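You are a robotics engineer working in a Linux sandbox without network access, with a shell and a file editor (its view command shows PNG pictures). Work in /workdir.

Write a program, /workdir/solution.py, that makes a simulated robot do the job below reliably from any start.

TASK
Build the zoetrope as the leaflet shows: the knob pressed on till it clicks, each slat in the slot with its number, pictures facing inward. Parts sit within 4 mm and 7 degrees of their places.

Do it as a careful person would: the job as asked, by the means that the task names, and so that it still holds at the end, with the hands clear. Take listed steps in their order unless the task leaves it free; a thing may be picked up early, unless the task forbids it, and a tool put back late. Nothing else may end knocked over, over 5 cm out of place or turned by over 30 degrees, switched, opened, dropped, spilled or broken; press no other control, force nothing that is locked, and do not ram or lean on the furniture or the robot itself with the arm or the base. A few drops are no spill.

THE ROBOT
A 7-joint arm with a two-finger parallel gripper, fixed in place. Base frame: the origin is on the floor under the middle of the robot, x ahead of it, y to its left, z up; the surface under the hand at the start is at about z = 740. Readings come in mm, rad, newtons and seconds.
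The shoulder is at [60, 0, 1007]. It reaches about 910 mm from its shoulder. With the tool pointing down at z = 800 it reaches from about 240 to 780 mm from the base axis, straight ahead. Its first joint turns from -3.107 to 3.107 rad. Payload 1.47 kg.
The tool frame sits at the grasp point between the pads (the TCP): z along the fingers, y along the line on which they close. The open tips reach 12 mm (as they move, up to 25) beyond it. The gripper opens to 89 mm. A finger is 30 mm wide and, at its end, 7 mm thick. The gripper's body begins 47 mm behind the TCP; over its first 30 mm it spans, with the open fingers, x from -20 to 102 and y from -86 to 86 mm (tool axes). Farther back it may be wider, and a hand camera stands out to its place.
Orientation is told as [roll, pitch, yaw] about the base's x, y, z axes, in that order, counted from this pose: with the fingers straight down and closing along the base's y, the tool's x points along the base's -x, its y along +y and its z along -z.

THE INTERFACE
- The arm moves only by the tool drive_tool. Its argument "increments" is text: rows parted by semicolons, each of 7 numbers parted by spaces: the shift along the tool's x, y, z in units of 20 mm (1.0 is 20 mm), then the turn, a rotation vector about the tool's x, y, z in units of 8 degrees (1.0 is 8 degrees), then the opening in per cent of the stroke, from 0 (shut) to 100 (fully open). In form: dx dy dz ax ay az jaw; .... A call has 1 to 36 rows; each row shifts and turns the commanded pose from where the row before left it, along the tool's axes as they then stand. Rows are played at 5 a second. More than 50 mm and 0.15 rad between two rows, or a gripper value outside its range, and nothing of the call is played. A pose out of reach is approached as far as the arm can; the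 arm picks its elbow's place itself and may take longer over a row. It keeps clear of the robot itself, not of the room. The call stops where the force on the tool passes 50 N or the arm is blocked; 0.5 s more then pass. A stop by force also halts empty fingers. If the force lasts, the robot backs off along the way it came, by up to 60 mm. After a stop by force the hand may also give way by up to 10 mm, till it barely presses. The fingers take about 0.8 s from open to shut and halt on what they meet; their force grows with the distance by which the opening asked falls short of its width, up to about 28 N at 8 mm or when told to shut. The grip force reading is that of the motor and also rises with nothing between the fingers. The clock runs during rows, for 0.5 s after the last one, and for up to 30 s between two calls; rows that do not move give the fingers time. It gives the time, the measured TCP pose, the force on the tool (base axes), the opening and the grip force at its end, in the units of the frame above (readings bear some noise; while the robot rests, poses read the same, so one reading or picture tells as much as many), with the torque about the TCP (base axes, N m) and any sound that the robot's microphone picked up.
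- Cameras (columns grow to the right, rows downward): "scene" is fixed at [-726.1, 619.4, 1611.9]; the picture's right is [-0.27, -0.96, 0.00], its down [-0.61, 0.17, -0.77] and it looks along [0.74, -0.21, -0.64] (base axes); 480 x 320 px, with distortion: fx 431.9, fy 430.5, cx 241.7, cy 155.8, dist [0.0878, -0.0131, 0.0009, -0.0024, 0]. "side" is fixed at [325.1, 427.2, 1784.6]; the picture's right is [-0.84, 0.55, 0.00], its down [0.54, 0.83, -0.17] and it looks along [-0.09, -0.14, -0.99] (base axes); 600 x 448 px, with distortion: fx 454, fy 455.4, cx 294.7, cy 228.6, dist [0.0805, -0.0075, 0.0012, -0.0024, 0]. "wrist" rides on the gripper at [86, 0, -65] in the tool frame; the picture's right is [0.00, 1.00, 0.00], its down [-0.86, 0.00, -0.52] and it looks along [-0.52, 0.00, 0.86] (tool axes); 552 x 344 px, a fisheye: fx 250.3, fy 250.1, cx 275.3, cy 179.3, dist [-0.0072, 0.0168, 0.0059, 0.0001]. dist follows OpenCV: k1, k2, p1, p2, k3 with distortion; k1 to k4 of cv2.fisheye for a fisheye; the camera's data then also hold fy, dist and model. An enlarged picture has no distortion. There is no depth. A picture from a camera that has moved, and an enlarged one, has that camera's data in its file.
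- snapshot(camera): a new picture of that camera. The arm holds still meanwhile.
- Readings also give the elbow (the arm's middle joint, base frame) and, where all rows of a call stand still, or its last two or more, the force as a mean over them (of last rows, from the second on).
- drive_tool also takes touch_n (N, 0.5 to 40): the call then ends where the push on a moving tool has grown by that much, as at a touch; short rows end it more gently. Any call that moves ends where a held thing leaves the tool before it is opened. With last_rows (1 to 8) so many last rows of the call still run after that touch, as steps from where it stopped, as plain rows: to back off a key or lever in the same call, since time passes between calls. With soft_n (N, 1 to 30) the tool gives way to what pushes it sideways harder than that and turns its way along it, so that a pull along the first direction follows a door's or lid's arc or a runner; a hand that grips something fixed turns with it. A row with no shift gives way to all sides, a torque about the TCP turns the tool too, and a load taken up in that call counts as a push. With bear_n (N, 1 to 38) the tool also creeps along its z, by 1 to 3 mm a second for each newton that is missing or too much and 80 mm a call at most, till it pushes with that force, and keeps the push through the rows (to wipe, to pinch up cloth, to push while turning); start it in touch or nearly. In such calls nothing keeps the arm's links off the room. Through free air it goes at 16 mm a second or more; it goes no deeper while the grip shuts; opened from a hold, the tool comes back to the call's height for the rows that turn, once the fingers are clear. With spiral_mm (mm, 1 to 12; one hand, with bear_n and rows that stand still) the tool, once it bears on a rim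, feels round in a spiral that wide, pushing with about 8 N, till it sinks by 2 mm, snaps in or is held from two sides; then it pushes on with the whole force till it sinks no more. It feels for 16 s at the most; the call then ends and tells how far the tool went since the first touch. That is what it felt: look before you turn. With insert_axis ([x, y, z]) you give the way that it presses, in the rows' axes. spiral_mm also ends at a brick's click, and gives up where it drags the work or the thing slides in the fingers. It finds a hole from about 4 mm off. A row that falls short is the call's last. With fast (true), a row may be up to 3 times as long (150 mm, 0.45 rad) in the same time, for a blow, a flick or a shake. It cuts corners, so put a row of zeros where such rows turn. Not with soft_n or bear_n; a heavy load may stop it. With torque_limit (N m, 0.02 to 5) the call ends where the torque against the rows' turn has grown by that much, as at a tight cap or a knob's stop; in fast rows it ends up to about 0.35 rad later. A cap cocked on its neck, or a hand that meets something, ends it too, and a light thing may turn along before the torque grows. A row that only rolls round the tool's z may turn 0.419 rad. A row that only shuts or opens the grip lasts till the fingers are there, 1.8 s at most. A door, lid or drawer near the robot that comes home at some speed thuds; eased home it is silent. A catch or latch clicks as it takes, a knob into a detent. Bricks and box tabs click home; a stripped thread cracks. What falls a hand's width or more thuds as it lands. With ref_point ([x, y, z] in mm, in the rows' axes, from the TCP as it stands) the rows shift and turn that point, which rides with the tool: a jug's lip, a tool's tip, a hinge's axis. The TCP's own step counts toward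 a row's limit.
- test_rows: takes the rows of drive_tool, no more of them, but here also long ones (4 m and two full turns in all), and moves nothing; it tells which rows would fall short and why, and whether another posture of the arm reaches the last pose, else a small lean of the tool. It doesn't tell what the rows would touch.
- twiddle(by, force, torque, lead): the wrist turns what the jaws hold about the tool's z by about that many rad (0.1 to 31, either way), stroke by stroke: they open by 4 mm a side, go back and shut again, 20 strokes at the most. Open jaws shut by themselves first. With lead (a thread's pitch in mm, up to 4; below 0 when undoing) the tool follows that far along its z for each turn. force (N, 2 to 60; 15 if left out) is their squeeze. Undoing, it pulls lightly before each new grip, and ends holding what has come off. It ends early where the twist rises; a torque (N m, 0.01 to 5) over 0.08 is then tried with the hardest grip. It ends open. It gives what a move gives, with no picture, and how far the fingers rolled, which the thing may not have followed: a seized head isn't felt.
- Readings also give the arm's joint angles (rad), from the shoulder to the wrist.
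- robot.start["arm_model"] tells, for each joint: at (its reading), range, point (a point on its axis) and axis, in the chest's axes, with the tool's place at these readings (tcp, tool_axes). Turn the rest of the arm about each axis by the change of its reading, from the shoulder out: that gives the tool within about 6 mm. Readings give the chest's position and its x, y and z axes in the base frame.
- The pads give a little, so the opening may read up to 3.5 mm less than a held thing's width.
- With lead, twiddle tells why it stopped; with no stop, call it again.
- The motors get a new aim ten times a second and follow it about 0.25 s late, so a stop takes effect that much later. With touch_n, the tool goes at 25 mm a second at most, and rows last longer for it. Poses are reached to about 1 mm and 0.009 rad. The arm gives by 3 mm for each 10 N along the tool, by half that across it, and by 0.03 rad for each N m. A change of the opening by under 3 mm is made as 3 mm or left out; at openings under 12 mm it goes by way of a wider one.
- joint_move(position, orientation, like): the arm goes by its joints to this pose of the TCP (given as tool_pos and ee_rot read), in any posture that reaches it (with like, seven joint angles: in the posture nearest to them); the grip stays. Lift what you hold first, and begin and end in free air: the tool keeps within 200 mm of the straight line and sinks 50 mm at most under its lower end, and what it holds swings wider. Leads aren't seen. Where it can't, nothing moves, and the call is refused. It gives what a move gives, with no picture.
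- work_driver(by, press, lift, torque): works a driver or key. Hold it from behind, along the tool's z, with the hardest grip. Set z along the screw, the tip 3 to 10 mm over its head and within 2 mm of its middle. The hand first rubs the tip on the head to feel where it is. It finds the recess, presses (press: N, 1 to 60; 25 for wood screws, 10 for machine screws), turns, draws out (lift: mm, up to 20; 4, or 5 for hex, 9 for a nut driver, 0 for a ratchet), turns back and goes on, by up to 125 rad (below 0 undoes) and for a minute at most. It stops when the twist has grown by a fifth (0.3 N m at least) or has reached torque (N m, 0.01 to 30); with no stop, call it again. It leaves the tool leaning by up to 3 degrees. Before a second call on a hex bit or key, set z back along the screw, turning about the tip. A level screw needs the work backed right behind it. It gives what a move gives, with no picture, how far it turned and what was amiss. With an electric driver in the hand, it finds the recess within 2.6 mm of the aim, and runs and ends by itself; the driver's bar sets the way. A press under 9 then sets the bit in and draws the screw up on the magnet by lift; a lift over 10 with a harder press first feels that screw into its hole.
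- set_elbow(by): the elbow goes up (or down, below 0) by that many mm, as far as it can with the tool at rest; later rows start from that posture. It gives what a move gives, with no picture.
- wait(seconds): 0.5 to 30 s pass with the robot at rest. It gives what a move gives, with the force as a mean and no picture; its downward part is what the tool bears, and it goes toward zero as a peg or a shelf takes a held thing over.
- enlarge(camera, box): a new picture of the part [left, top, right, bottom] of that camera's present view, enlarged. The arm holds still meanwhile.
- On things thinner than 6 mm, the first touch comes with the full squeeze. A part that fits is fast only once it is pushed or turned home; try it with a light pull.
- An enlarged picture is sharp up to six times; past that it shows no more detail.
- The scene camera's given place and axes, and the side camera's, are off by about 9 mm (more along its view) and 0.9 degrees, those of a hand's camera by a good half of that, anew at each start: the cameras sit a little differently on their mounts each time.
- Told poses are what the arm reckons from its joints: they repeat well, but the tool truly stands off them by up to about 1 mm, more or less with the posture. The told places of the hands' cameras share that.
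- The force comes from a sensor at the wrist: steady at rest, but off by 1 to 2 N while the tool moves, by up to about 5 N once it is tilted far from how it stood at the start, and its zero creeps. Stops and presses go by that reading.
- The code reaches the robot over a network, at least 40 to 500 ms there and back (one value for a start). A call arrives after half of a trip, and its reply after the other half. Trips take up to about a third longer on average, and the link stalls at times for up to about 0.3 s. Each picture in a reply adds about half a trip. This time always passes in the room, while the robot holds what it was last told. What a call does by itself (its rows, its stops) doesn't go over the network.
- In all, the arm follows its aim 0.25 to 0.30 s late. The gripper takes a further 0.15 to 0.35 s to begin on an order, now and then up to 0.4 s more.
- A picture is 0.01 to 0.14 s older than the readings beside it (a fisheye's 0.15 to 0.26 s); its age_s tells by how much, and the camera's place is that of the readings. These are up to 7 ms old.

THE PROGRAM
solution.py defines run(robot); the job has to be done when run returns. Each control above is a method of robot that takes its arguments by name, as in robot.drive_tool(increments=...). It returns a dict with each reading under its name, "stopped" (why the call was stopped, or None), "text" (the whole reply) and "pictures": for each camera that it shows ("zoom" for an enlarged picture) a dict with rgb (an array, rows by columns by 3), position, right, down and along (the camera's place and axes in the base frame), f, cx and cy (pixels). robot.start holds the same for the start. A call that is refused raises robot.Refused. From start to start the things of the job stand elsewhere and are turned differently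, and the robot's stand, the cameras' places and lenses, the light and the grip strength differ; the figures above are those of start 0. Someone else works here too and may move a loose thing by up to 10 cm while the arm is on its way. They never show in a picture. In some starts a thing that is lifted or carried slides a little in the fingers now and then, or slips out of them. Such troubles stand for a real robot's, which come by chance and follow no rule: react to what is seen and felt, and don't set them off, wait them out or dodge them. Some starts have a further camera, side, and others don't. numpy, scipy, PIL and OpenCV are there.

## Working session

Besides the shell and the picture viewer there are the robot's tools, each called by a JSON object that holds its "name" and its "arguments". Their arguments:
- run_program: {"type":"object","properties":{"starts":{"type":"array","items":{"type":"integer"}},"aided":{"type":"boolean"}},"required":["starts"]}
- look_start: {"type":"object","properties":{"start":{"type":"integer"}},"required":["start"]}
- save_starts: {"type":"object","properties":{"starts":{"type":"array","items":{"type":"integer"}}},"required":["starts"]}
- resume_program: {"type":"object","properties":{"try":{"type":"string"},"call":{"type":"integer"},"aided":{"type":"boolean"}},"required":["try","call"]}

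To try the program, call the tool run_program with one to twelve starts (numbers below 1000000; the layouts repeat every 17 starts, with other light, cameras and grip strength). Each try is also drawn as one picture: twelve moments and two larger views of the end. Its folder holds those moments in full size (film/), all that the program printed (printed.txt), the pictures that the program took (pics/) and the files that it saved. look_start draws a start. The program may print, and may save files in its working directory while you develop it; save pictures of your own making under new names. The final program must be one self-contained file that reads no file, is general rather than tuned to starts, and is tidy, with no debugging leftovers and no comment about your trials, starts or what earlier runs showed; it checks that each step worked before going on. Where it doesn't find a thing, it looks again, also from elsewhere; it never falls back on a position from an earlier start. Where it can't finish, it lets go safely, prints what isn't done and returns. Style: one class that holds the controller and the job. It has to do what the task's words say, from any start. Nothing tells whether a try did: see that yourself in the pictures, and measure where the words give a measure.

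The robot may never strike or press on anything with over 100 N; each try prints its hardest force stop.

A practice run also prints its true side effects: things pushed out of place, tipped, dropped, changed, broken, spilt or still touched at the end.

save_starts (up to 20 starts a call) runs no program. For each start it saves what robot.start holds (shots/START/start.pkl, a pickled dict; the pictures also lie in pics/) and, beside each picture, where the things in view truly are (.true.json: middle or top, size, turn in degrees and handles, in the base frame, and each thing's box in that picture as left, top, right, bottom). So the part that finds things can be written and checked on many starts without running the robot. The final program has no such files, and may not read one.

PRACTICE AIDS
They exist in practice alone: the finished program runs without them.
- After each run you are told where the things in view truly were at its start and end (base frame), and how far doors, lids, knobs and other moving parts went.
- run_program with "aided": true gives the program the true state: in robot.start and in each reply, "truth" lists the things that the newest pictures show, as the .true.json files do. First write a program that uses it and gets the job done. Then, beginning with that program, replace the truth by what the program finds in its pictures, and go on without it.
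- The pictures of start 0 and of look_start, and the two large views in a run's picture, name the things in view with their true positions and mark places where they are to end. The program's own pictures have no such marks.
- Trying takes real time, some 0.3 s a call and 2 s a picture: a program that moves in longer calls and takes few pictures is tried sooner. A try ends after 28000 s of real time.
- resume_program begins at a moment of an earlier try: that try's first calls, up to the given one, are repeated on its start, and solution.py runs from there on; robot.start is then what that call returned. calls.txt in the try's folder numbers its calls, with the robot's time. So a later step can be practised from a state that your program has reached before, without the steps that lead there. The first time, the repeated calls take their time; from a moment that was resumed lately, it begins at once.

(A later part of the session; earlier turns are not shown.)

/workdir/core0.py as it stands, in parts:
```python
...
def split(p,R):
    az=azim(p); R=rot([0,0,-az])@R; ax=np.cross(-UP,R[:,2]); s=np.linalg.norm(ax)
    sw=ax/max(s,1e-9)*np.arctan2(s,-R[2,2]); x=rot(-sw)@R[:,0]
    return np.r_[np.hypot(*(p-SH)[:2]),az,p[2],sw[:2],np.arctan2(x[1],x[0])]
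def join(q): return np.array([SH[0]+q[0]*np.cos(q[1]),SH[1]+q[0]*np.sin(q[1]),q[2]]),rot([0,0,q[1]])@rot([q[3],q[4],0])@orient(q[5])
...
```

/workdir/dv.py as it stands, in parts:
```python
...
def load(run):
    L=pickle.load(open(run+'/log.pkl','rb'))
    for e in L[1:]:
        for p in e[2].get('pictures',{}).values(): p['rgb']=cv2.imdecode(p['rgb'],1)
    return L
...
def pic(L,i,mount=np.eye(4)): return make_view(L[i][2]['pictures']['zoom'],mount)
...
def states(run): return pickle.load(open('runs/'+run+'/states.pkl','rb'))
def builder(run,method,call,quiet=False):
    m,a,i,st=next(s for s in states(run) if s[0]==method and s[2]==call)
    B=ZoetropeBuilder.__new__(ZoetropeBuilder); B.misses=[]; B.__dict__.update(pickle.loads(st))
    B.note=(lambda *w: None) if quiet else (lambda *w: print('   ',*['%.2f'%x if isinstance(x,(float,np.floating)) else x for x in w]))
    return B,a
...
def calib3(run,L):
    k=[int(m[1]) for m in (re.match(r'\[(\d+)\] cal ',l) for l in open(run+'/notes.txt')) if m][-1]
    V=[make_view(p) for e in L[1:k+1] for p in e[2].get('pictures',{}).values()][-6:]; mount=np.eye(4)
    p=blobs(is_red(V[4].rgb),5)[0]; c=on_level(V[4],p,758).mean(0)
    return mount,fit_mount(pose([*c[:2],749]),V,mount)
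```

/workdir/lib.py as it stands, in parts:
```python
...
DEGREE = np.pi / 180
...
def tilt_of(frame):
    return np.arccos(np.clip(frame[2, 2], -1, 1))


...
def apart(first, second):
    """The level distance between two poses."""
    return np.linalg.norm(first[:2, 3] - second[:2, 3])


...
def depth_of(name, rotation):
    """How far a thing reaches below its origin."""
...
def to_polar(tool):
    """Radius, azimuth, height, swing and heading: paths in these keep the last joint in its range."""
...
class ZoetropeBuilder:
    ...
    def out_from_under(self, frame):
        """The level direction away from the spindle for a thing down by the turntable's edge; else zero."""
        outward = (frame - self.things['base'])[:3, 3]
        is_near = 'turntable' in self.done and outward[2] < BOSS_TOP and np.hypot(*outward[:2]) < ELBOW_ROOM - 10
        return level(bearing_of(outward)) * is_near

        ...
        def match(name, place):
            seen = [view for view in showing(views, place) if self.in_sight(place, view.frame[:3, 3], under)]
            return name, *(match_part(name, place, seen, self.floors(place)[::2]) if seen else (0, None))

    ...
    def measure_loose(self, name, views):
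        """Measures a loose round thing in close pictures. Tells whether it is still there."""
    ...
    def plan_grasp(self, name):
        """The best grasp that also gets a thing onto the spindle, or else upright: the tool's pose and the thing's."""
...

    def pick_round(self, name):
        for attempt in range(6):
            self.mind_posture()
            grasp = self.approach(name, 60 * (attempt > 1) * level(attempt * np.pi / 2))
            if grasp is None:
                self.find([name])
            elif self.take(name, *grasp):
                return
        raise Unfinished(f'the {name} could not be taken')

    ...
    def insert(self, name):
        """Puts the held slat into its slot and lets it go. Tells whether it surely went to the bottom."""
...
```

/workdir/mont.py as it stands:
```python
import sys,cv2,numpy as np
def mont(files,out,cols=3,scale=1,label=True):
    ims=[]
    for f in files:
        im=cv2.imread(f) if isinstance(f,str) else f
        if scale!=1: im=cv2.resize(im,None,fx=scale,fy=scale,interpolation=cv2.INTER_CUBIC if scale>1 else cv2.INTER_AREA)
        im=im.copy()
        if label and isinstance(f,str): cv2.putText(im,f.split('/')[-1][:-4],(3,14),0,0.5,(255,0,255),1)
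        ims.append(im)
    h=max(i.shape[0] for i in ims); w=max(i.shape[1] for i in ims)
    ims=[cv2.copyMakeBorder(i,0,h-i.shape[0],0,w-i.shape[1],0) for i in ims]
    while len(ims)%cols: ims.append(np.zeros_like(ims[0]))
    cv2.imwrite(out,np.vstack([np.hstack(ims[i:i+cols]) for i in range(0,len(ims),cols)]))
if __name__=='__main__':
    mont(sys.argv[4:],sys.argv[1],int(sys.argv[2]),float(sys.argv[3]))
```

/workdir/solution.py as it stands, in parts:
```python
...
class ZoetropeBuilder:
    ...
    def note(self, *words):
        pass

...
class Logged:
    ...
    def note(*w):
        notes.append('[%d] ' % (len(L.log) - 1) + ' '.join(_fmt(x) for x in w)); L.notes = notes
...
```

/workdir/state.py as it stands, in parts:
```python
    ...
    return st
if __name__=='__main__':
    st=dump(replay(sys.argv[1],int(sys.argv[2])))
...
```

```bash
cd /workdir && sed -n 244,294p src/d_job.py; sed -n 958,1045p src/d_job.py
```

```text
            if aimed[2, 2] > -np.cos(52 * DEGREE):
                continue
            deepest = aimed @ pose([np.clip(22 * aimed[2, 0] + nudge, -aside, aside), 0, top + 5 - fingertips(width)])
            tool = self.back_off(deepest, points, hollow, top + 6.5)
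            if tool is not None and has_way(tool, hover := withdrawn(tool, LIFT, outward)):
                touch = carry(inverse(tool) @ side, line)
                covered = np.mean((abs(touch[:, 0]) < 14) & (touch[:, 2] < fingertips(width) - .5))
                crowded = self.clearance(withdrawn(tool, 12, outward), hand_points(width + GAP + 8), hollow) < 4
                hidden = not self.in_sight(frame[:3, 3], carry(hover, self.told_camera[:3, 3]), wide)
                cost = (4 * (1 - covered) + abs(lean) + 4 * max(abs(lean) - MOST_LEAN, 0) + 3 * (abs(lean) > MOST_LEAN)
                        + .5 * (np.pi - tilt_of(tool)) + abs(tool[2, 1]) + crowded + .4 * hidden
                        + .25 * abs(to_polar(tool)[5] - now[5]) + .05 * abs(to_polar(tool)[5]))
                options.append((cost, tool, side, lean))
        return sorted(options, key=lambda option: option[0])

    def plan_grasp(self, name):
        """The best grasp that also gets a thing onto the spindle, or else upright: the tool's pose and the thing's."""
        for nudges, margin in (([0], 3), ([-8, 8], 3), ([-11, 0, 11], 1)):
            options = []
            for nudge in nudges:
                for cost, tool, side, lean in self.grasps(name, nudge, margin)[:40]:
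                    placing = self.plan_placing(name, inverse(tool) @ side) if abs(lean) < MOST_LEAN else (0, None)
                    if placing:
                        options.append((cost + placing[0], tool, side))
            if options:
                cost, tool, side = min(options, key=lambda option: option[0])
                self.note('grasp', name, cost, nudges, to_polar(tool)[[0, 2]], to_polar(tool)[3:] / DEGREE)
                return tool, side
        return None

    def plan_push(self, name):
        """The tool's poses for pushing a part to the nearest open spot with the shut fingertips, and that shift."""
        frame, shut = self.things[name], hand_points(0)
        under, hollow = self.relief(2, without=[name]), self.hollow_relief(2, without=[name])
        skin, outward = carry(frame, np.vstack(pieces_of(name))), self.out_from_under(frame)
        shifts = [(spot - frame[:3, 3]) * [1, 1, 0] for spot in self.free_spots(35)]
        for shift in sorted(shifts, key=np.linalg.norm):
            track = np.vstack([skin + share * shift for share in np.linspace(0, 1, 12)])
            if not 25 < np.linalg.norm(shift) < 170 or (hollow(track) > track[:, 2] + 2).any():
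                continue
            behind = frame[:3, 3] + (((skin - frame[:3, 3]) @ unit(shift)).min() - 14) * unit(shift)
            for lean, side, aside in product(sorted(span(45, 7.5) * DEGREE, key=abs), (-1, 1), (0, -8, 8)):
                heading = bearing_of(shift) + side * np.pi / 2
                first = tool_pose(behind + aside * level(heading), heading, lean) @ pose(-fingertips(0) * UP)
                first = raised(first, skin[:, 2].min() + 3 - carry(first, shut)[:, 2].min())
                path = [withdrawn(first, rise, outward) for rise in range(40, 0, -8)]
                path += [pose(share * shift) @ first for share in np.linspace(0, 1, 12)]
                if (all(reachable(tool, 4) and self.clearance(tool, shut, hollow) > 1.5 for tool in path)
                        and min(self.clearance(tool, shut, under) for tool in (path[0], path[-1])) > 1.5):
                    return path[0], first, shift
        raise Unfinished(f'no way to take the {name}')
            if self.is_home(name):
                break
        else:
            raise Unfinished(f'{name} is not in its slot')
        self.things[name] = self.slot(name)
        self.done.append(name)

    def inspect(self):
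        """Looks the drum over, and takes a slat off the list of done things if it isn't in its slot after all."""
        view = self.look_at_drum()
        for name in [name for name in self.done if name in SLATS and not self.shows_in_slot(name, view)]:
            self.look_at_drum()
            if not (self.stands_in(name, self.slot(name)) and self.is_home(name)):
                self.done.remove(name)

    def put_down(self):
        """Empties the hand: a slat goes into a holder, another thing onto the mat, or else down where it is."""
        name = self.held
        if not name:
            return
        with suppress(Unfinished, Dropped):
            if name in ROUND:
                self.set_down(name)
                return
            ends = [(seat, seat @ inverse(self.hold)) for seat in self.free_seats(name)]
            seats = [seat for seat, end in ends if end[2, 2] < -np.cos(MOST_SLANT) and reachable(raised(end, 32), 5)]
            if seats:
                self.stand(min(seats, key=lambda seat: distance(seat, self.tool)))
        with suppress(Dropped):
            if self.held:
                self.descend(self.mat[2, 3], 3, 3)
        self.let_go(opening_for(width_of(name, self.hold)), 60)

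    # The job

    def find_kit(self):
        self.find_mat_roughly()
        self.take_posture()
        if not (self.calibrate() or self.calibrate()):
            raise Unfinished('the base could not be measured')
        self.find(STACK + SLATS)

    def build_stack(self):
        for index, name in enumerate(STACK):
            try:
                self.stack(name)
            except Unfinished as problem:
                print(f'Looking the parts over again: {problem}')
                self.put_down()
                self.find(STACK[index:])
                self.stack(name)
            if name == 'knob':
                self.press_knob()
            self.done.append(name)

    def fill_drum(self):
        self.look_at_drum()
        for _ in range(3):
            for name in [name for name in SLAT_ORDER if name not in self.done]:
                try:
                    self.place_slat(name)
                except Unfinished as problem:
                    print(f'Left for later: {problem}')
                    self.note('POSTPONED', problem)
                    self.put_down()
            self.inspect()
            if len(self.done) == len(STACK + SLATS):
                return

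    def work(self):
        """Does the job, and leaves the hand empty and clear of it however far it got."""
        try:
            self.find_kit()
            self.build_stack()
            self.fill_drum()
        except Exception as problem:  # Whatever stops the job, the hand has to let go safely.
            print(f'Stopped: {problem!r}')
            self.note('STOPPED', problem, __import__('traceback').format_exc()[-900:])
        if self.mat is not None:
            with suppress(self.robot.Refused):
                self.put_down()
                self.drive([raised(self.tool, max(self.mat[2, 3] + 220 - self.tool[2, 3], 0))])
        missing = [name for name in STACK + SLAT_ORDER if name not in self.done]
        print(f'Not done: {", ".join(missing)}' if missing else 'The zoetrope is built.')
```

```bash
cd /workdir && cat > /tmp/r1.py <<'EOF'
import sys; sys.path.insert(0,'/workdir')
from dv import *
import multiprocessing as mp
def job(run):
    out=[]
    notes=open(f'runs/{run}/notes.txt').read().split('\n')
    for m,a,i,st in states(run):
        if m!='pick_round': continue
        B,_=builder(run,'pick_round',i,True)
        name=a[0]; t0=time.time()
        g=B.plan_grasp(name)
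        old=next((l for l in notes if re.match(r'\[(\d+)\] grasp '+name,l) and int(re.match(r'\[(\d+)\]',l)[1])>=i),'')
        out.append(f"{run[-2:]} {name:9s} {'NONE' if g is None else (to_polar(g[0])[[0,2]].round(0),(to_polar(g[0])[3:]/DEGREE).round(0))} {time.time()-t0:.0f}s | {old.split(']',2)[-1][:50]}")
    return out
if __name__=='__main__':
    with mp.Pool(2) as P:
        for o in P.map(job,['029_start%d'%s for s in (62,64,66,67,70,72)],1): print('\n'.join(x.replace('array','') for x in o))
EOF
timeout 500 python3 /tmp/r1.py
cat > /tmp/r2.py <<'EOF'
import sys; sys.path.insert(0,'/workdir')
from dv import *
run='030_start17'; L=load('runs/'+run)
i=[s[2] for s in states(run) if s[0]=='pick_round' and s[1]==('turntable',)][0]
B,_=builder(run,'pick_round',i)
V=[pic(L,k,B.mount) for k in range(177,181) if L[k][2].get('pictures')]
print(len(V)); B.measure_loose('turntable',V); print(B.things['turntable'][:3,3]); B.plan_grasp('turntable')
EOF
python3 /tmp/r2.py
```

```text
62 collar    (([543., 778.]), ([ -3.,  -0., 116.])) 1s |  [543.04 776.24] [-0.   -0.   59.07]
62 bearing   (([562., 778.]), ([  1.,   2., 119.])) 1s |  [561.96 776.12] [-0.   -0.   50.92]
62 sleeve    (([672., 777.]), ([-0., -1., 49.])) 1s |  [672.16 776.28] [-0.    0.   -1.46]
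62 turntable (([769., 785.]), ([  3., -16.,  11.])) 0s |  [769.45 785.12] [  3.01 -15.73  10.82]
62 weight    (([626., 775.]), ([ -1.,  -1., -66.])) 1s |  [626.47 774.69] [ -0.     0.   -45.72]
62 sleeve    (([553., 777.]), ([  0.,   0., -42.])) 1s |  [554.24 776.28] [  0.     0.   -47.05]
62 knob      (([466., 782.]), ([ -0.,   1., -47.])) 1s |  [465.45 782.22] [ -0.    -0.   -47.02]
64 collar    (([383., 777.]), ([ 1.,  2., 79.])) 1s |  [382.39 776.17] [ 0.   -0.    0.93]
64 bearing   (([655., 776.]), ([-0., -0.,  1.])) 1s |  [655.31 776.06] [  0.     0.   -28.44]
64 knob      (([440., 783.]), ([  1.,  -4., -19.])) 1s |  [440.2  782.16] [ -0.     0.   -20.86]
64 turntable (([692., 784.]), ([ 0., -0., 11.])) 1s |  [691.79 783.87] [ 0.02 -0.04 10.97]
64 weight    (([461., 776.]), ([  0.,   1., 114.])) 1s |  [460.37 774.93] [  0.    -0.   113.39]
64 sleeve    (([496., 777.]), ([  0.,   0., 112.])) 1s |  [496.11 776.21] [  0.     0.   111.79]
64 knob      (([393., 783.]), ([  0.,  -0., 119.])) 1s |  [392.23 786.04] [-0.   -0.   94.11]
66 collar    (([475., 778.]), ([  1.,   3., -12.])) 1s |  [475.92 777.09] [  0.    -0.   144.43]
66 bearing   (([746., 780.]), ([ 7., -9., 41.])) 1s |  [746.56 779.76] [ 7.85 -9.07 40.87]
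66 sleeve    (([540., 778.]), ([  1.,   0., -60.])) 1s |  [541.09 777.13] [ 0.    0.   29.86]
66 turntable (([754., 785.]), ([  4., -11.,  21.])) 1s |  [754.23 785.47] [  4.29 -11.21  20.97]
66 weight    NONE 1s |  [640.54 775.85] [  -0.     0.  -114.7]
66 weight    (([628., 776.]), ([ 0., -1., -0.])) 1s |  [627.15 775.55] [ 0.   -0.   -0.16]
66 sleeve    (([525., 777.]), ([ 0.,  0., -0.])) 1s |  [526.43 777.13] [ 0.   -0.   -5.28]
66 knob      (([591., 782.]), ([  0.,  -0., -46.])) 1s |  [591.31 783.08] [  0.   0. -46.]
67 collar    (([409., 773.]), ([-28., -26., 133.])) 0s |  [408.72 772.94] [-28.41 -25.73 132.16]
67 bearing   (([445., 772.]), ([-30., -22., 127.])) 1s |  [444.85 772.17] [-28.62 -21.92 127.45]
67 knob      (([569., 782.]), ([ -3.,  -4., 128.])) 1s |  [569.53 782.37] [  0.     0.   123.35]
67 turntable (([665., 784.]), ([ -0.,  -0., 109.])) 1s |  [665.44 784.08] [ -0.02  -0.01 108.96]
67 weight    (([626., 777.]), ([ 3.,  1., 80.])) 1s |  [625.79 775.14] [ 0.   -0.   48.36]
67 sleeve    (([439., 777.]), ([ -1.,   1., 109.])) 1s |  [439.34 776.42] [  0.     0.   113.62]
67 knob      (([511., 783.]), ([ -0.,  -0., 113.])) 1s |  [510.27 782.37] [  0.    -0.   103.53]
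70 collar    (([601., 779.]), ([ -0.,  -2., 101.])) 1s |  [601.09 777.44] [ 0.   -0.    7.24]
70 bearing   (([417., 778.]), ([ 1., -4., 57.])) 0s |  [418.14 777.33] [ 0.   -0.    6.95]
70 turntable (([774., 787.]), ([  8., -18.,  24.])) 0s |  [774.52 786.96] [  7.99 -18.37  23.51]
70 weight    (([600., 777.]), ([  3.,   0., -91.])) 1s |  [599.71 775.9 ] [   0.     0.  -120.3]
70 sleeve    (([532., 778.]), ([  -0.,   -0., -109.])) 2s |  [532.01 777.48] [   0.      0.   -108.83]
70 knob      (([479., 782.]), ([  -0.,   -0., -102.])) 1s |  [478.53 783.43] [ -0.     0.   -92.12]
72 collar    (([349., 774.]), ([-25., -30., 140.])) 0s |  [349.98 774.31] [-24.9  -31.13 -38.66]
72 bearing   (([385., 772.]), ([-27., -24., -48.])) 1s |  [385.19 771.66] [-26.41 -24.96 -46.62]
72 sleeve    (([463., 777.]), ([  1.,  -0., -28.])) 1s |  [463.58 776.06] [  0.    -0.   -34.68]
72 knob      (([648., 781.]), ([ -0.,  -1., -29.])) 1s |  [647.83 782.  ] [ -0.     0.   -28.97]
72 turntable (([665., 784.]), ([ -0.,   0., -11.])) 1s |  [665.16 783.72] [ -0.03  -0.   -11.03]
72 weight    (([632., 776.]), ([  1.,  -1., -93.])) 1s |  [632.47 774.77] [ -0.    -0.   -80.86]
72 sleeve    (([409., 776.]), ([ -0.,  -0., -74.])) 1s |  [408.91 776.06] [ -0.    -0.   -79.51]
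72 knob      (([509., 783.]), ([ -0.,   0., -79.])) 1s |  [507.79 782.  ] [ -0.     0.   -78.79]
1
    loose turntable 1 [141.88 630.73 770.77] 0.14 0.77 0.77
[141.88 630.73 770.77]
    grasp turntable 0.58 [0] [636.04 783.43] [ -0.03  -0.14 142.21]
```

```bash
cd /workdir && grep "weight" runs/029_start66/notes.txt | cut -c1-150 | head -20; cat > /tmp/r3.py <<'EOF'
import sys; sys.path.insert(0,'/workdir')
from dv import *
run='029_start66'
i=[s[2] for s in states(run) if s[0]=='pick_round' and s[1]==('weight',)][0]
B,_=builder(run,'pick_round',i)
f=B.things['weight']; print(i,f[:3,3],tilt_of(f)/DEGREE,apart(f,B.things['base']),B.mat[2,3],depth_of('weight',f[:3,:3]), B.out_from_under(f))
for n in B.things:
    if n!='weight' and apart(B.things[n],f)<70: print(n,B.things[n][:3,3])
EOF
python3 /tmp/r3.py
```

```text
[78] part weight 0.97 [  5.44 636.47 746.83] 8.28 47
[155] loose weight 1 [  7.5  638.38 755.15] 0.00 0.99 0.99
[155] grasp weight 1.65 [0] [640.54 775.85] [  -0.     0.  -114.7]
[158] loose weight 2 [  7.5  638.39 755.15] 0.00 0.47 0.05
[170] part weight 0.97 [105.33 621.32 757.11] 4.14 118
[173] loose weight 1 [105.25 620.58 755.14] 0.00 0.99 0.99
[173] grasp weight 1.00 [0] [622.22 775.55] [  0.    -0.   -35.83]
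[176] loose weight 2 [105.28 620.58 755.13] 0.00 0.98 0.96
[176] grasp weight 1.43 [0] [622.23 775.85] [ -0.    -0.   -35.83]
[179] shut weight 43.70 27.40 [0.1, -0.2, 0.3]
[181] DROPPED weight [232.2 600.4 875.8]
[185] seated weight 0.10 [-0.96 -1.01 -2.  ] 0.01
[197] part weight 0.97 [167.13 618.54 755.22] 0.65 120
[200] loose weight 1 [167.15 617.93 755.14] 0.00 0.99 0.99
[200] grasp weight 1.09 [0] [627.15 775.55] [ 0.   -0.   -0.16]
[203] loose weight 2 [167.13 617.96 755.13] 0.00 0.97 0.95
[203] grasp weight 1.34 [0] [627.18 775.85] [-0.    0.   -0.17]
[206] shut weight 44.00 27.70 [0.3, 0.1, -0.1]
[210] hold weight 0.89 [ 0.1  -0.29  0.02] [-0.    0.03  0.  ]
[213] down weight 0.00 0.50 [0.1, 0.3, -1.4]
152 [  5.44 636.47 746.83] 8.28063316549804 350.2450457334093 750.1331962313689 8.11635043534323 [-0.  0.  0.]
```

```bash
cd /workdir && python3 final.py solution.py && python3 -c "
import ast,sys
s=open('solution.py').read(); t=ast.parse(s)
print(len(s.splitlines()),'lines; classes:',[n.name for n in t.body if isinstance(n,ast.ClassDef)])
print('open(' in s,'note(' in s,'truth' in s,'pickle' in s)
" && grep -n "#" solution.py | cut -c1-150 | head -70; sed -n 1,30p solution.py; tail -8 solution.py; cp solution.py final_v1.py; cp -r src src_bak_7
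```

```text
2206 lines
2205 lines; classes: ['Unfinished', 'Dropped', 'ZoetropeBuilder']
False False False False
20:# The robot
28:# The kit. A round thing is a list of cylinders (radius, bottom, top) about its own z,
29:# and of further circles (radius, height) that show on its faces.
53:# The handling
67:# Geometry
152:# Pictures
255:# Outlines
422:# Finding things
544:        upturned = frame[2, 2] < -.9  # Its outline holds an upright knob's, and more.
777:# The arm and the gripper
935:    # Moving
1124:    # Looking
1199:    # Finding the kit
1334:    # Taking hold
1373:        if name in SMALL_PARTS:  # Pictures tell the distance least well, so the floor sets a limit to it.
1557:    # The stack
1753:    # The slats
1857:        self.things[name], self.things[seen] = self.things[seen], frame  # Two fallen slats may have been mixed up.
2153:    # The job
2194:        except Exception as problem:  # Whatever stops the job, the hand has to let go safely.
"""Builds the zoetrope: collar, bearing, turntable, weight, sleeve, knob, twelve slats.

Lengths are in mm and angles in rad. A pose is a 4 x 4 matrix in the base frame. Every
thing is measured by fitting its outline to enlarged pictures of the wrist camera.
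"""
from contextlib import suppress
from functools import lru_cache
from itertools import product
from types import SimpleNamespace

import cv2
import numpy as np
from scipy.ndimage import gaussian_filter, maximum_filter, median_filter
from scipy.optimize import least_squares, linear_sum_assignment
from scipy.spatial.transform import Rotation

UP = np.array([0., 0., 1.])
DEGREE = np.pi / 180

# The robot
SHOULDER = np.array([60., 0., 1007.])
ARM_LENGTH, WRIST_BACK, WRIST_OFFSET = 641, 247, 76
HEADING_LIMIT = 152 * DEGREE
POSTURE = (-.2, 0, 2.05, 0, 1.29, 0)
FINGERS_DOWN = np.diag([-1., 1., -1.])
STROKE = 88.8

# The kit. A round thing is a list of cylinders (radius, bottom, top) about its own z,
# and of further circles (radius, height) that show on its faces.
TABLE_LEVEL, MAT_THICKNESS = 740, 9
                self.put_down()
                self.drive([raised(self.tool, max(self.mat[2, 3] + 220 - self.tool[2, 3], 0))])
        missing = [name for name in STACK + SLAT_ORDER if name not in self.done]
        print(f'Not done: {", ".join(missing)}' if missing else 'The zoetrope is built.')


def run(robot):
    ZoetropeBuilder(robot).work()
```

{"name": "run_program", "arguments": {"starts": [74,75,76,77,78,79,80,81,82,83], "aided": false}}

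```text
start 74: the program ran to its end; ended at 1024 s after 544 calls; force stops 0; side effects: none; picture: runs/031_start74/film.png
truly, at the start (base frame, mm): thrust collar middle [348.0, 554.0, 754.0], turned 157.0 degrees; ball bearing middle [250.0, 489.0, 753.0], turned 29.0 degrees; hub weight middle [124.0, 562.0, 754.0], turned -45.0 degrees; spacer sleeve middle [302.0, 598.0, 756.0], turned 4.0 degrees; slotted turntable middle [204.0, 670.0, 763.0], turned 45.0 degrees; picture slat one middle [530.0, 305.0, 789.0], turned -45.0 degrees; picture slat two middle [653.0, 337.0, 789.0], turned -45.0 degrees; picture slat three middle [407.0, 272.0, 789.0], turned -45.0 degrees; picture slat four middle [620.0, 214.0, 789.0], turned -45.0 degrees; picture slat five middle [497.0, 182.0, 789.0], turned -45.0 degrees; picture slat six middle [562.0, 428.0, 789.0], turned -45.0 degrees; picture slat seven middle [698.0, 292.0, 789.0], turned -45.0 degrees; picture slat eight middle [542.0, 136.0, 789.0], turned -45.0 degrees; picture slat nine middle [484.0, 350.0, 789.0], turned -45.0 degrees; picture slat ten middle [452.0, 227.0, 789.0], turned -45.0 degrees; picture slat eleven middle [607.0, 382.0, 789.0], turned -45.0 degrees
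truly, at the end (base frame, mm): thrust collar middle [417.0, 489.0, 788.0], turned 144.0 degrees; ball bearing middle [418.0, 489.0, 797.0], turned 13.0 degrees; hub weight middle [418.0, 489.0, 836.0], turned 102.0 degrees; spacer sleeve middle [418.0, 489.0, 848.0], turned 166.0 degrees; slotted turntable middle [418.0, 489.0, 816.0], turned 42.0 degrees; picture slat one middle [358.0, 553.0, 848.0], turned 42.0 degrees; picture slat two middle [399.0, 575.0, 848.0], turned 12.0 degrees; picture slat three middle [445.0, 572.0, 848.0], turned -18.0 degrees; picture slat four middle [483.0, 548.0, 848.0], turned -48.0 degrees; picture slat five middle [504.0, 508.0, 847.0], turned -78.0 degrees; picture slat six middle [502.0, 462.0, 847.0], turned -108.0 degrees; picture slat seven middle [473.0, 428.0, 846.0], turned -138.0 degrees; picture slat eight middle [437.0, 402.0, 846.0], turned -168.0 degrees; picture slat nine middle [391.0, 405.0, 846.0], turned 162.0 degrees; picture slat ten middle [357.0, 433.0, 846.0], turned 132.0 degrees; picture slat eleven middle [332.0, 470.0, 846.0], turned 102.0 degrees
The zoetrope is built.

start 75: the program ran to its end; ended at 1164 s after 647 calls; force stops 0; side effects: none; picture: runs/031_start75/film.png
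truly, at the start (base frame, mm): thrust collar middle [296.0, 443.0, 754.0], turned -100.0 degrees; ball bearing middle [233.0, 377.0, 753.0], turned -144.0 degrees; hub weight middle [94.0, 397.0, 754.0], turned 91.0 degrees; spacer sleeve middle [308.0, 493.0, 756.0], turned 152.0 degrees; slotted turntable middle [204.0, 588.0, 763.0], turned -135.0 degrees; picture slat one middle [494.0, 198.0, 789.0], turned -45.0 degrees; picture slat two middle [617.0, 231.0, 789.0], turned -45.0 degrees; picture slat three middle [371.0, 166.0, 789.0], turned -45.0 degrees; picture slat four middle [584.0, 108.0, 789.0], turned -45.0 degrees; picture slat five middle [461.0, 75.0, 789.0], turned -45.0 degrees; picture slat six middle [526.0, 321.0, 789.0], turned -45.0 degrees; picture slat seven middle [662.0, 186.0, 789.0], turned -45.0 degrees; picture slat eight middle [507.0, 30.0, 789.0], turned -45.0 degrees; picture slat nine middle [449.0, 243.0, 789.0], turned -45.0 degrees; picture slat ten middle [416.0, 120.0, 789.0], turned -45.0 degrees; picture slat eleven middle [572.0, 276.0, 789.0], turned -45.0 degrees
truly, at the end (base frame, mm): thrust collar middle [383.0, 382.0, 788.0], turned -103.0 degrees; ball bearing middle [382.0, 382.0, 797.0], turned -137.0 degrees; hub weight middle [382.0, 382.0, 836.0], turned -125.0 degrees; spacer sleeve middle [382.0, 382.0, 848.0], turned -34.0 degrees; slotted turntable middle [382.0, 382.0, 816.0], turned 39.0 degrees; picture slat one middle [327.0, 448.0, 847.0], turned 39.0 degrees; picture slat two middle [368.0, 463.0, 847.0], turned 9.0 degrees; picture slat three middle [411.0, 459.0, 847.0], turned -21.0 degrees; picture slat four middle [450.0, 439.0, 847.0], turned -51.0 degrees; picture slat five middle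 [469.0, 397.0, 847.0], turned -81.0 degrees; picture slat six middle [459.0, 354.0, 847.0], turned -111.0 degrees; picture slat seven middle [439.0, 315.0, 847.0], turned -141.0 degrees; picture slat eight middle [396.0, 302.0, 847.0], turned -171.0 degrees; picture slat nine middle [353.0, 306.0, 847.0], turned 159.0 degrees; picture slat ten middle [319.0, 331.0, 847.0], turned 129.0 degrees; picture slat eleven middle [301.0, 369.0, 847.0], turned 99.0 degrees
The zoetrope is built.

start 76: the program ran to its end; ended at 959 s after 499 calls; force stops 0; side effects: none; picture: runs/031_start76/film.png
truly, at the start (base frame, mm): thrust collar middle [284.0, 251.0, 754.0], turned 58.0 degrees; ball bearing middle [605.0, 174.0, 753.0], turned -81.0 degrees; hub weight middle [305.0, 336.0, 754.0], turned 88.0 degrees; spacer sleeve middle [282.0, 116.0, 756.0], turned 6.0 degrees; slotted turntable middle [495.0, 345.0, 763.0], turned -90.0 degrees; picture slat one middle [440.0, -109.0, 789.0], turned -90.0 degrees; picture slat two middle [550.0, -173.0, 789.0], turned -90.0 degrees; picture slat three middle [330.0, -45.0, 789.0], turned -90.0 degrees; picture slat four middle [440.0, -237.0, 789.0], turned -90.0 degrees; picture slat five middle [330.0, -173.0, 789.0], turned -90.0 degrees; picture slat six middle [550.0, -45.0, 789.0], turned -90.0 degrees; picture slat seven middle [550.0, -237.0, 789.0], turned -90.0 degrees; picture slat eight middle [330.0, -237.0, 789.0], turned -90.0 degrees; picture slat nine middle [440.0, -45.0, 789.0], turned -90.0 degrees; picture slat ten middle [330.0, -109.0, 789.0], turned -90.0 degrees; picture slat eleven middle [550.0, -109.0, 789.0], turned -90.0 degrees
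truly, at the end (base frame, mm): thrust collar middle [491.0, 100.0, 788.0], turned 58.0 degrees; hub weight middle [491.0, 100.0, 836.0], turned -128.0 degrees; spacer sleeve middle [491.0, 100.0, 848.0], turned 167.0 degrees; slotted turntable middle [491.0, 100.0, 816.0], turned -6.0 degrees; picture slat one middle [499.0, 185.0, 847.0], turned -6.0 degrees; picture slat two middle [538.0, 167.0, 847.0], turned -36.0 degrees; picture slat three middle [571.0, 136.0, 847.0], turned -66.0 degrees; picture slat four middle [578.0, 91.0, 847.0], turned -96.0 degrees; picture slat five middle [557.0, 52.0, 847.0], turned -126.0 degrees; picture slat six middle [524.0, 26.0, 847.0], turned -156.0 degrees; picture slat seven middle [482.0, 15.0, 847.0], turned 174.0 degrees; picture slat eight middle [443.0, 34.0, 847.0], turned 144.0 degrees; picture slat nine middle [416.0, 68.0, 847.0], turned 114.0 degrees; picture slat ten middle [409.0, 110.0, 847.0], turned 84.0 degrees; picture slat eleven middle [420.0, 153.0, 847.0], turned 54.0 degrees; picture slat twelve middle [457.0, 175.0, 847.0], turned 24.0 degrees
The zoetrope is built.

start 77: the program ran to its end; ended at 869 s after 483 calls; force stops 0; side effects: none; picture: runs/031_start77/film.png
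truly, at the start (base frame, mm): thrust collar middle [280.0, 447.0, 754.0], turned 9.0 degrees; ball bearing middle [255.0, 370.0, 753.0], turned -147.0 degrees; hub weight middle [121.0, 514.0, 754.0], turned -83.0 degrees; spacer sleeve middle [342.0, 387.0, 756.0], turned -11.0 degrees; slotted turntable middle [224.0, 637.0, 763.0], turned -139.0 degrees; picture slat one middle [600.0, 234.0, 789.0], turned -45.0 degrees; picture slat two middle [723.0, 266.0, 789.0], turned -45.0 degrees; picture slat three middle [477.0, 201.0, 789.0], turned -45.0 degrees; picture slat four middle [690.0, 143.0, 789.0], turned -45.0 degrees; picture slat five middle [567.0, 111.0, 789.0], turned -45.0 degrees; picture slat six middle [632.0, 357.0, 789.0], turned -45.0 degrees; picture slat seven middle [768.0, 221.0, 789.0], turned -45.0 degrees; picture slat eight middle [613.0, 65.0, 789.0], turned -45.0 degrees; picture slat nine middle [555.0, 279.0, 789.0], turned -45.0 degrees; picture slat ten middle [522.0, 156.0, 789.0], turned -45.0 degrees; picture slat eleven middle [678.0, 311.0, 789.0], turned -45.0 degrees
truly, at the end (base frame, mm): thrust collar middle [488.0, 417.0, 788.0], turned -2.0 degrees; hub weight middle [488.0, 417.0, 836.0], turned 26.0 degrees; spacer sleeve middle [488.0, 417.0, 848.0], turned 132.0 degrees; slotted turntable middle [488.0, 417.0, 816.0], turned 5.0 degrees; picture slat one middle [481.0, 499.0, 847.0], turned 5.0 degrees; picture slat two middle [524.0, 495.0, 847.0], turned -25.0 degrees; picture slat three middle [555.0, 464.0, 847.0], turned -55.0 degrees; picture slat four middle [576.0, 425.0, 847.0], turned -85.0 degrees; picture slat five middle [568.0, 380.0, 847.0], turned -115.0 degrees; picture slat six middle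 [535.0, 350.0, 847.0], turned -145.0 degrees; picture slat seven middle [495.0, 331.0, 847.0], turned -175.0 degrees; picture slat eight middle [451.0, 341.0, 847.0], turned 155.0 degrees; picture slat nine middle [420.0, 371.0, 847.0], turned 125.0 degrees; picture slat ten middle [400.0, 410.0, 847.0], turned 95.0 degrees; picture slat eleven middle [408.0, 455.0, 847.0], turned 65.0 degrees; picture slat twelve middle [437.0, 489.0, 847.0], turned 35.0 degrees
The zoetrope is built.

start 78: the program ran to its end; ended at 1111 s after 544 calls; force stops 0; side effects: none; picture: runs/031_start78/film.png
truly, at the start (base frame, mm): thrust collar middle [215.0, 375.0, 750.0], turned -48.0 degrees; ball bearing middle [393.0, 560.0, 753.0], turned -147.0 degrees; hub weight middle [77.0, 568.0, 754.0], turned -48.0 degrees; spacer sleeve middle [293.0, 493.0, 756.0], turned -88.0 degrees; slotted turntable middle [229.0, 668.0, 763.0], turned -18.0 degrees; picture slat one middle [565.0, 269.0, 789.0], turned -45.0 degrees; picture slat two middle [688.0, 301.0, 789.0], turned -45.0 degrees; picture slat three middle [441.0, 236.0, 789.0], turned -45.0 degrees; picture slat four middle [655.0, 178.0, 789.0], turned -45.0 degrees; picture slat five middle [532.0, 146.0, 789.0], turned -45.0 degrees; picture slat six middle [597.0, 392.0, 789.0], turned -45.0 degrees; picture slat seven middle [733.0, 256.0, 789.0], turned -45.0 degrees; picture slat eight middle [577.0, 101.0, 789.0], turned -45.0 degrees; picture slat nine middle [519.0, 314.0, 789.0], turned -45.0 degrees; picture slat ten middle [487.0, 191.0, 789.0], turned -45.0 degrees; picture slat eleven middle [642.0, 347.0, 789.0], turned -45.0 degrees
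truly, at the end (base frame, mm): thrust collar middle [453.0, 453.0, 788.0], turned -61.0 degrees; ball bearing middle [453.0, 453.0, 797.0], turned -106.0 degrees; hub weight middle [453.0, 453.0, 836.0], turned 96.0 degrees; spacer sleeve middle [453.0, 453.0, 848.0], turned 71.0 degrees; slotted turntable middle [453.0, 453.0, 816.0], turned 38.0 degrees; picture slat one middle [398.0, 522.0, 847.0], turned 38.0 degrees; picture slat two middle [440.0, 540.0, 847.0], turned 8.0 degrees; picture slat three middle [486.0, 535.0, 847.0], turned -22.0 degrees; picture slat four middle [517.0, 504.0, 847.0], turned -52.0 degrees; picture slat five middle [534.0, 465.0, 847.0], turned -82.0 degrees; picture slat six middle [529.0, 423.0, 847.0], turned -112.0 degrees; picture slat seven middle [504.0, 389.0, 847.0], turned -142.0 degrees; picture slat eight middle [465.0, 370.0, 847.0], turned -172.0 degrees; picture slat nine middle [422.0, 377.0, 847.0], turned 158.0 degrees; picture slat ten middle [384.0, 398.0, 847.0], turned 128.0 degrees; picture slat eleven middle [365.0, 441.0, 847.0], turned 98.0 degrees
The zoetrope is built.

start 79: the program ran to its end; ended at 936 s after 526 calls; force stops 0; side effects: none; picture: runs/031_start79/film.png
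truly, at the start (base frame, mm): thrust collar middle [145.0, 535.0, 754.0], turned -82.0 degrees; ball bearing middle [69.0, 561.0, 753.0], turned -70.0 degrees; hub weight middle [-3.0, 622.0, 754.0], turned -64.0 degrees; spacer sleeve middle [273.0, 636.0, 756.0], turned 155.0 degrees; slotted turntable middle [141.0, 762.0, 763.0], turned -55.0 degrees; picture slat one middle [458.0, 375.0, 789.0], turned -45.0 degrees; picture slat two middle [582.0, 408.0, 789.0], turned -45.0 degrees; picture slat three middle [335.0, 342.0, 789.0], turned -45.0 degrees; picture slat four middle [549.0, 285.0, 789.0], turned -45.0 degrees; picture slat five middle [426.0, 252.0, 789.0], turned -45.0 degrees; picture slat six middle [491.0, 498.0, 789.0], turned -45.0 degrees; picture slat seven middle [627.0, 362.0, 789.0], turned -45.0 degrees; picture slat eight middle [471.0, 207.0, 789.0], turned -45.0 degrees; picture slat nine middle [413.0, 420.0, 789.0], turned -45.0 degrees; picture slat ten middle [381.0, 297.0, 789.0], turned -45.0 degrees; picture slat eleven middle [536.0, 453.0, 789.0], turned -45.0 degrees
truly, at the end (base frame, mm): thrust collar middle [346.0, 559.0, 788.0], turned -131.0 degrees; ball bearing middle [346.0, 559.0, 797.0], turned -129.0 degrees; hub weight middle [347.0, 560.0, 836.0], turned 87.0 degrees; spacer sleeve middle [347.0, 560.0, 848.0], turned -38.0 degrees; slotted turntable middle [347.0, 560.0, 816.0], turned 44.0 degrees; picture slat one middle [289.0, 618.0, 847.0], turned 44.0 degrees; picture slat two middle [325.0, 645.0, 847.0], turned 14.0 degrees; picture slat three middle [371.0, 645.0, 847.0], turned -16.0 degrees; picture slat four middle [410.0, 621.0, 847.0], turned -46.0 degrees; picture slat five middle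 [432.0, 581.0, 847.0], turned -76.0 degrees; picture slat six middle [426.0, 537.0, 847.0], turned -106.0 degrees; picture slat seven middle [404.0, 501.0, 847.0], turned -136.0 degrees; picture slat eight middle [368.0, 480.0, 847.0], turned -166.0 degrees; picture slat nine middle [323.0, 475.0, 847.0], turned 164.0 degrees; picture slat ten middle [286.0, 500.0, 847.0], turned 134.0 degrees; picture slat eleven middle [261.0, 537.0, 847.0], turned 104.0 degrees
The zoetrope is built.

start 80: the program ran to its end; ended at 975 s after 525 calls; force stops 0; side effects: none; picture: runs/031_start80/film.png
truly, at the start (base frame, mm): thrust collar middle [302.0, 129.0, 754.0], turned -85.0 degrees; ball bearing middle [550.0, 142.0, 753.0], turned -24.0 degrees; hub weight middle [318.0, 402.0, 754.0], turned -179.0 degrees; spacer sleeve middle [354.0, 127.0, 756.0], turned -113.0 degrees; slotted turntable middle [495.0, 295.0, 763.0], turned -90.0 degrees; picture slat one middle [440.0, -159.0, 789.0], turned -90.0 degrees; picture slat two middle [550.0, -223.0, 789.0], turned -90.0 degrees; picture slat three middle [330.0, -95.0, 789.0], turned -90.0 degrees; picture slat four middle [440.0, -287.0, 789.0], turned -90.0 degrees; picture slat five middle [330.0, -223.0, 789.0], turned -90.0 degrees; picture slat six middle [550.0, -95.0, 789.0], turned -90.0 degrees; picture slat seven middle [550.0, -287.0, 789.0], turned -90.0 degrees; picture slat eight middle [330.0, -287.0, 789.0], turned -90.0 degrees; picture slat nine middle [440.0, -95.0, 789.0], turned -90.0 degrees; picture slat ten middle [330.0, -159.0, 789.0], turned -90.0 degrees; picture slat eleven middle [550.0, -159.0, 789.0], turned -90.0 degrees
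truly, at the end (base frame, mm): ball bearing middle [491.0, 51.0, 797.0], turned -15.0 degrees; hub weight middle [491.0, 51.0, 836.0], turned -64.0 degrees; spacer sleeve middle [491.0, 51.0, 848.0], turned 44.0 degrees; slotted turntable middle [491.0, 51.0, 816.0], turned -5.0 degrees; picture slat one middle [499.0, 132.0, 847.0], turned -5.0 degrees; picture slat two middle [542.0, 123.0, 847.0], turned -35.0 degrees; picture slat three middle [571.0, 87.0, 847.0], turned -65.0 degrees; picture slat four middle [572.0, 43.0, 847.0], turned -95.0 degrees; picture slat five middle [563.0, -1.0, 847.0], turned -125.0 degrees; picture slat six middle [525.0, -24.0, 847.0], turned -155.0 degrees; picture slat seven middle [484.0, -31.0, 847.0], turned 175.0 degrees; picture slat eight middle [444.0, -16.0, 847.0], turned 145.0 degrees; picture slat nine middle [411.0, 14.0, 847.0], turned 115.0 degrees; picture slat ten middle [409.0, 58.0, 847.0], turned 85.0 degrees; picture slat eleven middle [419.0, 102.0, 847.0], turned 55.0 degrees; picture slat twelve middle [457.0, 125.0, 847.0], turned 25.0 degrees
The zoetrope is built.

start 81: the program ran to its end; ended at 954 s after 496 calls; force stops 0; side effects: none; picture: runs/031_start81/film.png
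truly, at the start (base frame, mm): thrust collar middle [198.0, 358.0, 754.0], turned -121.0 degrees; ball bearing middle [404.0, 559.0, 753.0], turned 178.0 degrees; hub weight middle [88.0, 460.0, 754.0], turned 111.0 degrees; spacer sleeve middle [163.0, 486.0, 756.0], turned -130.0 degrees; slotted turntable middle [144.0, 687.0, 763.0], turned 154.0 degrees; picture slat one middle [494.0, 269.0, 789.0], turned -45.0 degrees; picture slat two middle [617.0, 301.0, 789.0], turned -45.0 degrees; picture slat three middle [371.0, 236.0, 789.0], turned -45.0 degrees; picture slat four middle [584.0, 178.0, 789.0], turned -45.0 degrees; picture slat five middle [461.0, 146.0, 789.0], turned -45.0 degrees; picture slat six middle [526.0, 392.0, 789.0], turned -45.0 degrees; picture slat seven middle [662.0, 256.0, 789.0], turned -45.0 degrees; picture slat eight middle [507.0, 101.0, 789.0], turned -45.0 degrees; picture slat nine middle [449.0, 314.0, 789.0], turned -45.0 degrees; picture slat ten middle [416.0, 191.0, 789.0], turned -45.0 degrees; picture slat eleven middle [572.0, 347.0, 789.0], turned -45.0 degrees
truly, at the end (base frame, mm): thrust collar middle [382.0, 453.0, 788.0], turned -127.0 degrees; ball bearing middle [382.0, 453.0, 797.0], turned 165.0 degrees; hub weight middle [382.0, 454.0, 836.0], turned -89.0 degrees; spacer sleeve middle [382.0, 454.0, 848.0], turned 31.0 degrees; slotted turntable middle [382.0, 454.0, 816.0], turned 39.0 degrees; picture slat one middle [327.0, 522.0, 847.0], turned 39.0 degrees; picture slat two middle [371.0, 535.0, 847.0], turned 9.0 degrees; picture slat three middle [414.0, 536.0, 847.0], turned -21.0 degrees; picture slat four middle [451.0, 509.0, 847.0], turned -51.0 degrees; picture slat five middle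 [470.0, 467.0, 847.0], turned -81.0 degrees; picture slat six middle [459.0, 424.0, 847.0], turned -111.0 degrees; picture slat seven middle [437.0, 387.0, 847.0], turned -142.0 degrees; picture slat eight middle [396.0, 367.0, 847.0], turned -171.0 degrees; picture slat nine middle [352.0, 378.0, 847.0], turned 159.0 degrees; picture slat ten middle [318.0, 403.0, 847.0], turned 129.0 degrees; picture slat eleven middle [302.0, 441.0, 847.0], turned 99.0 degrees
The zoetrope is built.

start 82: the program ran to its end; ended at 1115 s after 512 calls; force stops 0; side effects: none; picture: runs/031_start82/film.png
truly, at the start (base frame, mm): thrust collar middle [132.0, 463.0, 754.0], turned 121.0 degrees; ball bearing middle [214.0, 581.0, 753.0], turned -3.0 degrees; hub weight middle [-16.0, 607.0, 754.0], turned 113.0 degrees; spacer sleeve middle [63.0, 477.0, 756.0], turned -132.0 degrees; slotted turntable middle [141.0, 700.0, 763.0], turned -45.0 degrees; picture slat one middle [424.0, 340.0, 789.0], turned -45.0 degrees; picture slat two middle [547.0, 373.0, 789.0], turned -45.0 degrees; picture slat three middle [300.0, 308.0, 789.0], turned -45.0 degrees; picture slat four middle [514.0, 250.0, 789.0], turned -45.0 degrees; picture slat five middle [391.0, 217.0, 789.0], turned -45.0 degrees; picture slat six middle [456.0, 463.0, 789.0], turned -45.0 degrees; picture slat seven middle [592.0, 327.0, 789.0], turned -45.0 degrees; picture slat eight middle [436.0, 172.0, 789.0], turned -45.0 degrees; picture slat nine middle [378.0, 385.0, 789.0], turned -45.0 degrees; picture slat ten middle [346.0, 262.0, 789.0], turned -45.0 degrees; picture slat eleven middle [501.0, 418.0, 789.0], turned -45.0 degrees
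truly, at the end (base frame, mm): thrust collar middle [311.0, 523.0, 788.0], turned 91.0 degrees; ball bearing middle [311.0, 524.0, 797.0], turned 136.0 degrees; hub weight middle [311.0, 524.0, 836.0], turned -95.0 degrees; spacer sleeve middle [311.0, 524.0, 848.0], turned 41.0 degrees; slotted turntable middle [311.0, 524.0, 816.0], turned 43.0 degrees; picture slat one middle [255.0, 583.0, 847.0], turned 43.0 degrees; picture slat two middle [291.0, 610.0, 847.0], turned 13.0 degrees; picture slat three middle [337.0, 608.0, 847.0], turned -17.0 degrees; picture slat four middle [371.0, 580.0, 847.0], turned -47.0 degrees; picture slat five middle [397.0, 545.0, 847.0], turned -77.0 degrees; picture slat six middle [396.0, 498.0, 847.0], turned -107.0 degrees; picture slat seven middle [369.0, 463.0, 847.0], turned -137.0 degrees; picture slat eight middle [330.0, 444.0, 847.0], turned -167.0 degrees; picture slat nine middle [285.0, 440.0, 847.0], turned 163.0 degrees; picture slat ten middle [247.0, 464.0, 847.0], turned 133.0 degrees; picture slat eleven middle [232.0, 505.0, 847.0], turned 103.0 degrees
The zoetrope is built.

start 83: the program ran to its end; ended at 860 s after 486 calls; force stops 0; side effects: none; picture: runs/031_start83/film.png
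truly, at the start (base frame, mm): thrust collar middle [178.0, 460.0, 754.0], turned 82.0 degrees; ball bearing middle [325.0, 697.0, 753.0], turned 93.0 degrees; hub weight middle [8.0, 637.0, 754.0], turned 125.0 degrees; spacer sleeve middle [243.0, 508.0, 756.0], turned -148.0 degrees; slotted turntable middle [129.0, 748.0, 763.0], turned 46.0 degrees; picture slat one middle [458.0, 375.0, 789.0], turned -45.0 degrees; picture slat two middle [582.0, 408.0, 789.0], turned -45.0 degrees; picture slat three middle [335.0, 342.0, 789.0], turned -45.0 degrees; picture slat four middle [549.0, 285.0, 789.0], turned -45.0 degrees; picture slat five middle [426.0, 252.0, 789.0], turned -45.0 degrees; picture slat six middle [491.0, 498.0, 789.0], turned -45.0 degrees; picture slat seven middle [627.0, 362.0, 789.0], turned -45.0 degrees; picture slat eight middle [471.0, 207.0, 789.0], turned -45.0 degrees; picture slat nine middle [413.0, 420.0, 789.0], turned -45.0 degrees; picture slat ten middle [381.0, 297.0, 789.0], turned -45.0 degrees; picture slat eleven middle [536.0, 453.0, 789.0], turned -45.0 degrees
truly, at the end (base frame, mm): thrust collar middle [347.0, 559.0, 788.0], turned 57.0 degrees; ball bearing middle [346.0, 559.0, 797.0], turned 60.0 degrees; hub weight middle [347.0, 559.0, 836.0], turned -82.0 degrees; spacer sleeve middle [346.0, 559.0, 848.0], turned 35.0 degrees; slotted turntable middle [347.0, 559.0, 816.0], turned 45.0 degrees; picture slat one middle [284.0, 622.0, 847.0], turned 45.0 degrees; picture slat two middle [326.0, 638.0, 847.0], turned 15.0 degrees; picture slat three middle [370.0, 644.0, 847.0], turned -15.0 degrees; picture slat four middle [409.0, 622.0, 847.0], turned -45.0 degrees; picture slat five middle [432.0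, 582.0, 847.0], turned -75.0 degrees; picture slat six middle [426.0, 538.0, 847.0], turned -105.0 degrees; picture slat seven middle [405.0, 501.0, 847.0], turned -135.0 degrees; picture slat eight middle [369.0, 474.0, 847.0], turned -165.0 degrees; picture slat nine middle [323.0, 474.0, 847.0], turned 165.0 degrees; picture slat ten middle [284.0, 497.0, 847.0], turned 135.0 degrees; picture slat eleven middle [268.0, 538.0, 847.0], turned 105.0 degrees
The zoetrope is built.
```

```bash
cd /workdir && cmp solution.py final_v1.py && echo same; ls runs/031_start74 runs/031_start74/film | head -40; head -c 1500 runs/031_start74/calls.txt; echo; cat runs/031_start7*/printed.txt runs/031_start8*/printed.txt | sort | uniq -c
```

```text
same
runs/031_start74:
calls.txt
film
film.png
pics
printed.txt
solution.py

runs/031_start74/film:
00_0s.png
01_35s.png
02_72s.png
03_96s.png
04_168s.png
05_240s.png
06_338s.png
07_470s.png
08_652s.png
09_765s.png
10_897s.png
11_1024s.png
1 3.3 s joint_move
2 5.1 s drive_tool
3 6.1 s drive_tool
4 6.3 s enlarge
5 10.9 s drive_tool
6 11.9 s drive_tool
7 12.2 s enlarge
8 16.7 s drive_tool
9 17.8 s drive_tool
10 18.0 s enlarge
11 19.9 s drive_tool
12 21.0 s drive_tool
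13 21.2 s enlarge
14 23.8 s drive_tool
15 24.8 s drive_tool
16 25.8 s drive_tool
17 26.0 s enlarge
18 28.2 s drive_tool
19 29.2 s drive_tool
20 29.4 s enlarge
21 33.6 s drive_tool
22 34.6 s drive_tool
23 34.9 s enlarge
24 38.5 s drive_tool
25 39.5 s drive_tool
26 39.8 s enlarge
27 42.2 s drive_tool
28 43.2 s drive_tool
29 43.4 s enlarge
30 45.8 s drive_tool
31 46.8 s drive_tool
32 47.1 s enlarge
33 49.2 s drive_tool
34 50.3 s drive_tool
35 50.5 s enlarge
36 52.7 s drive_tool
37 53.7 s drive_tool
38 54.8 s drive_tool
39 55.0 s enlarge
40 59.8 s drive_tool
41 60.8 s drive_tool
42 61.0 s enlarge
43 63.9 s drive_tool
44 64.9 s drive_tool
45 65.1 s enlarge
46 67.2 s drive_tool
47 68.2 s drive_tool
48 69.2 s drive_tool
49 69.5 s enlarge
50 71.9 s drive_tool
51 72.9 s drive_tool
52 73.2 s enlarge
53 75.0 s drive_tool
54 76.0 s drive_tool
55 76.3 s enlarge
56 78.8 s drive_tool
57 79.8 s drive_tool
58 80.0 s enlarge
59 81.7 s drive_tool
60 82.7 s drive_tool
61 83.0 s enlarge
62 85.4 s drive_tool
63 86.4 s drive_tool
64 86.7 s enlarge
65 89.2 s drive_tool
66 90.2 s drive_tool
67 91.2 s drive_tool
68 91.4 s enlarge
69 93.3 s drive_tool
70 94.3 s drive_tool
71 94.5 s enlarge
72 96.4 s drive_tool
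73 97.4 s drive_tool
74 97.7 s enlarge
75 100.3 s drive_tool
76 101
     10 The zoetrope is built.
```

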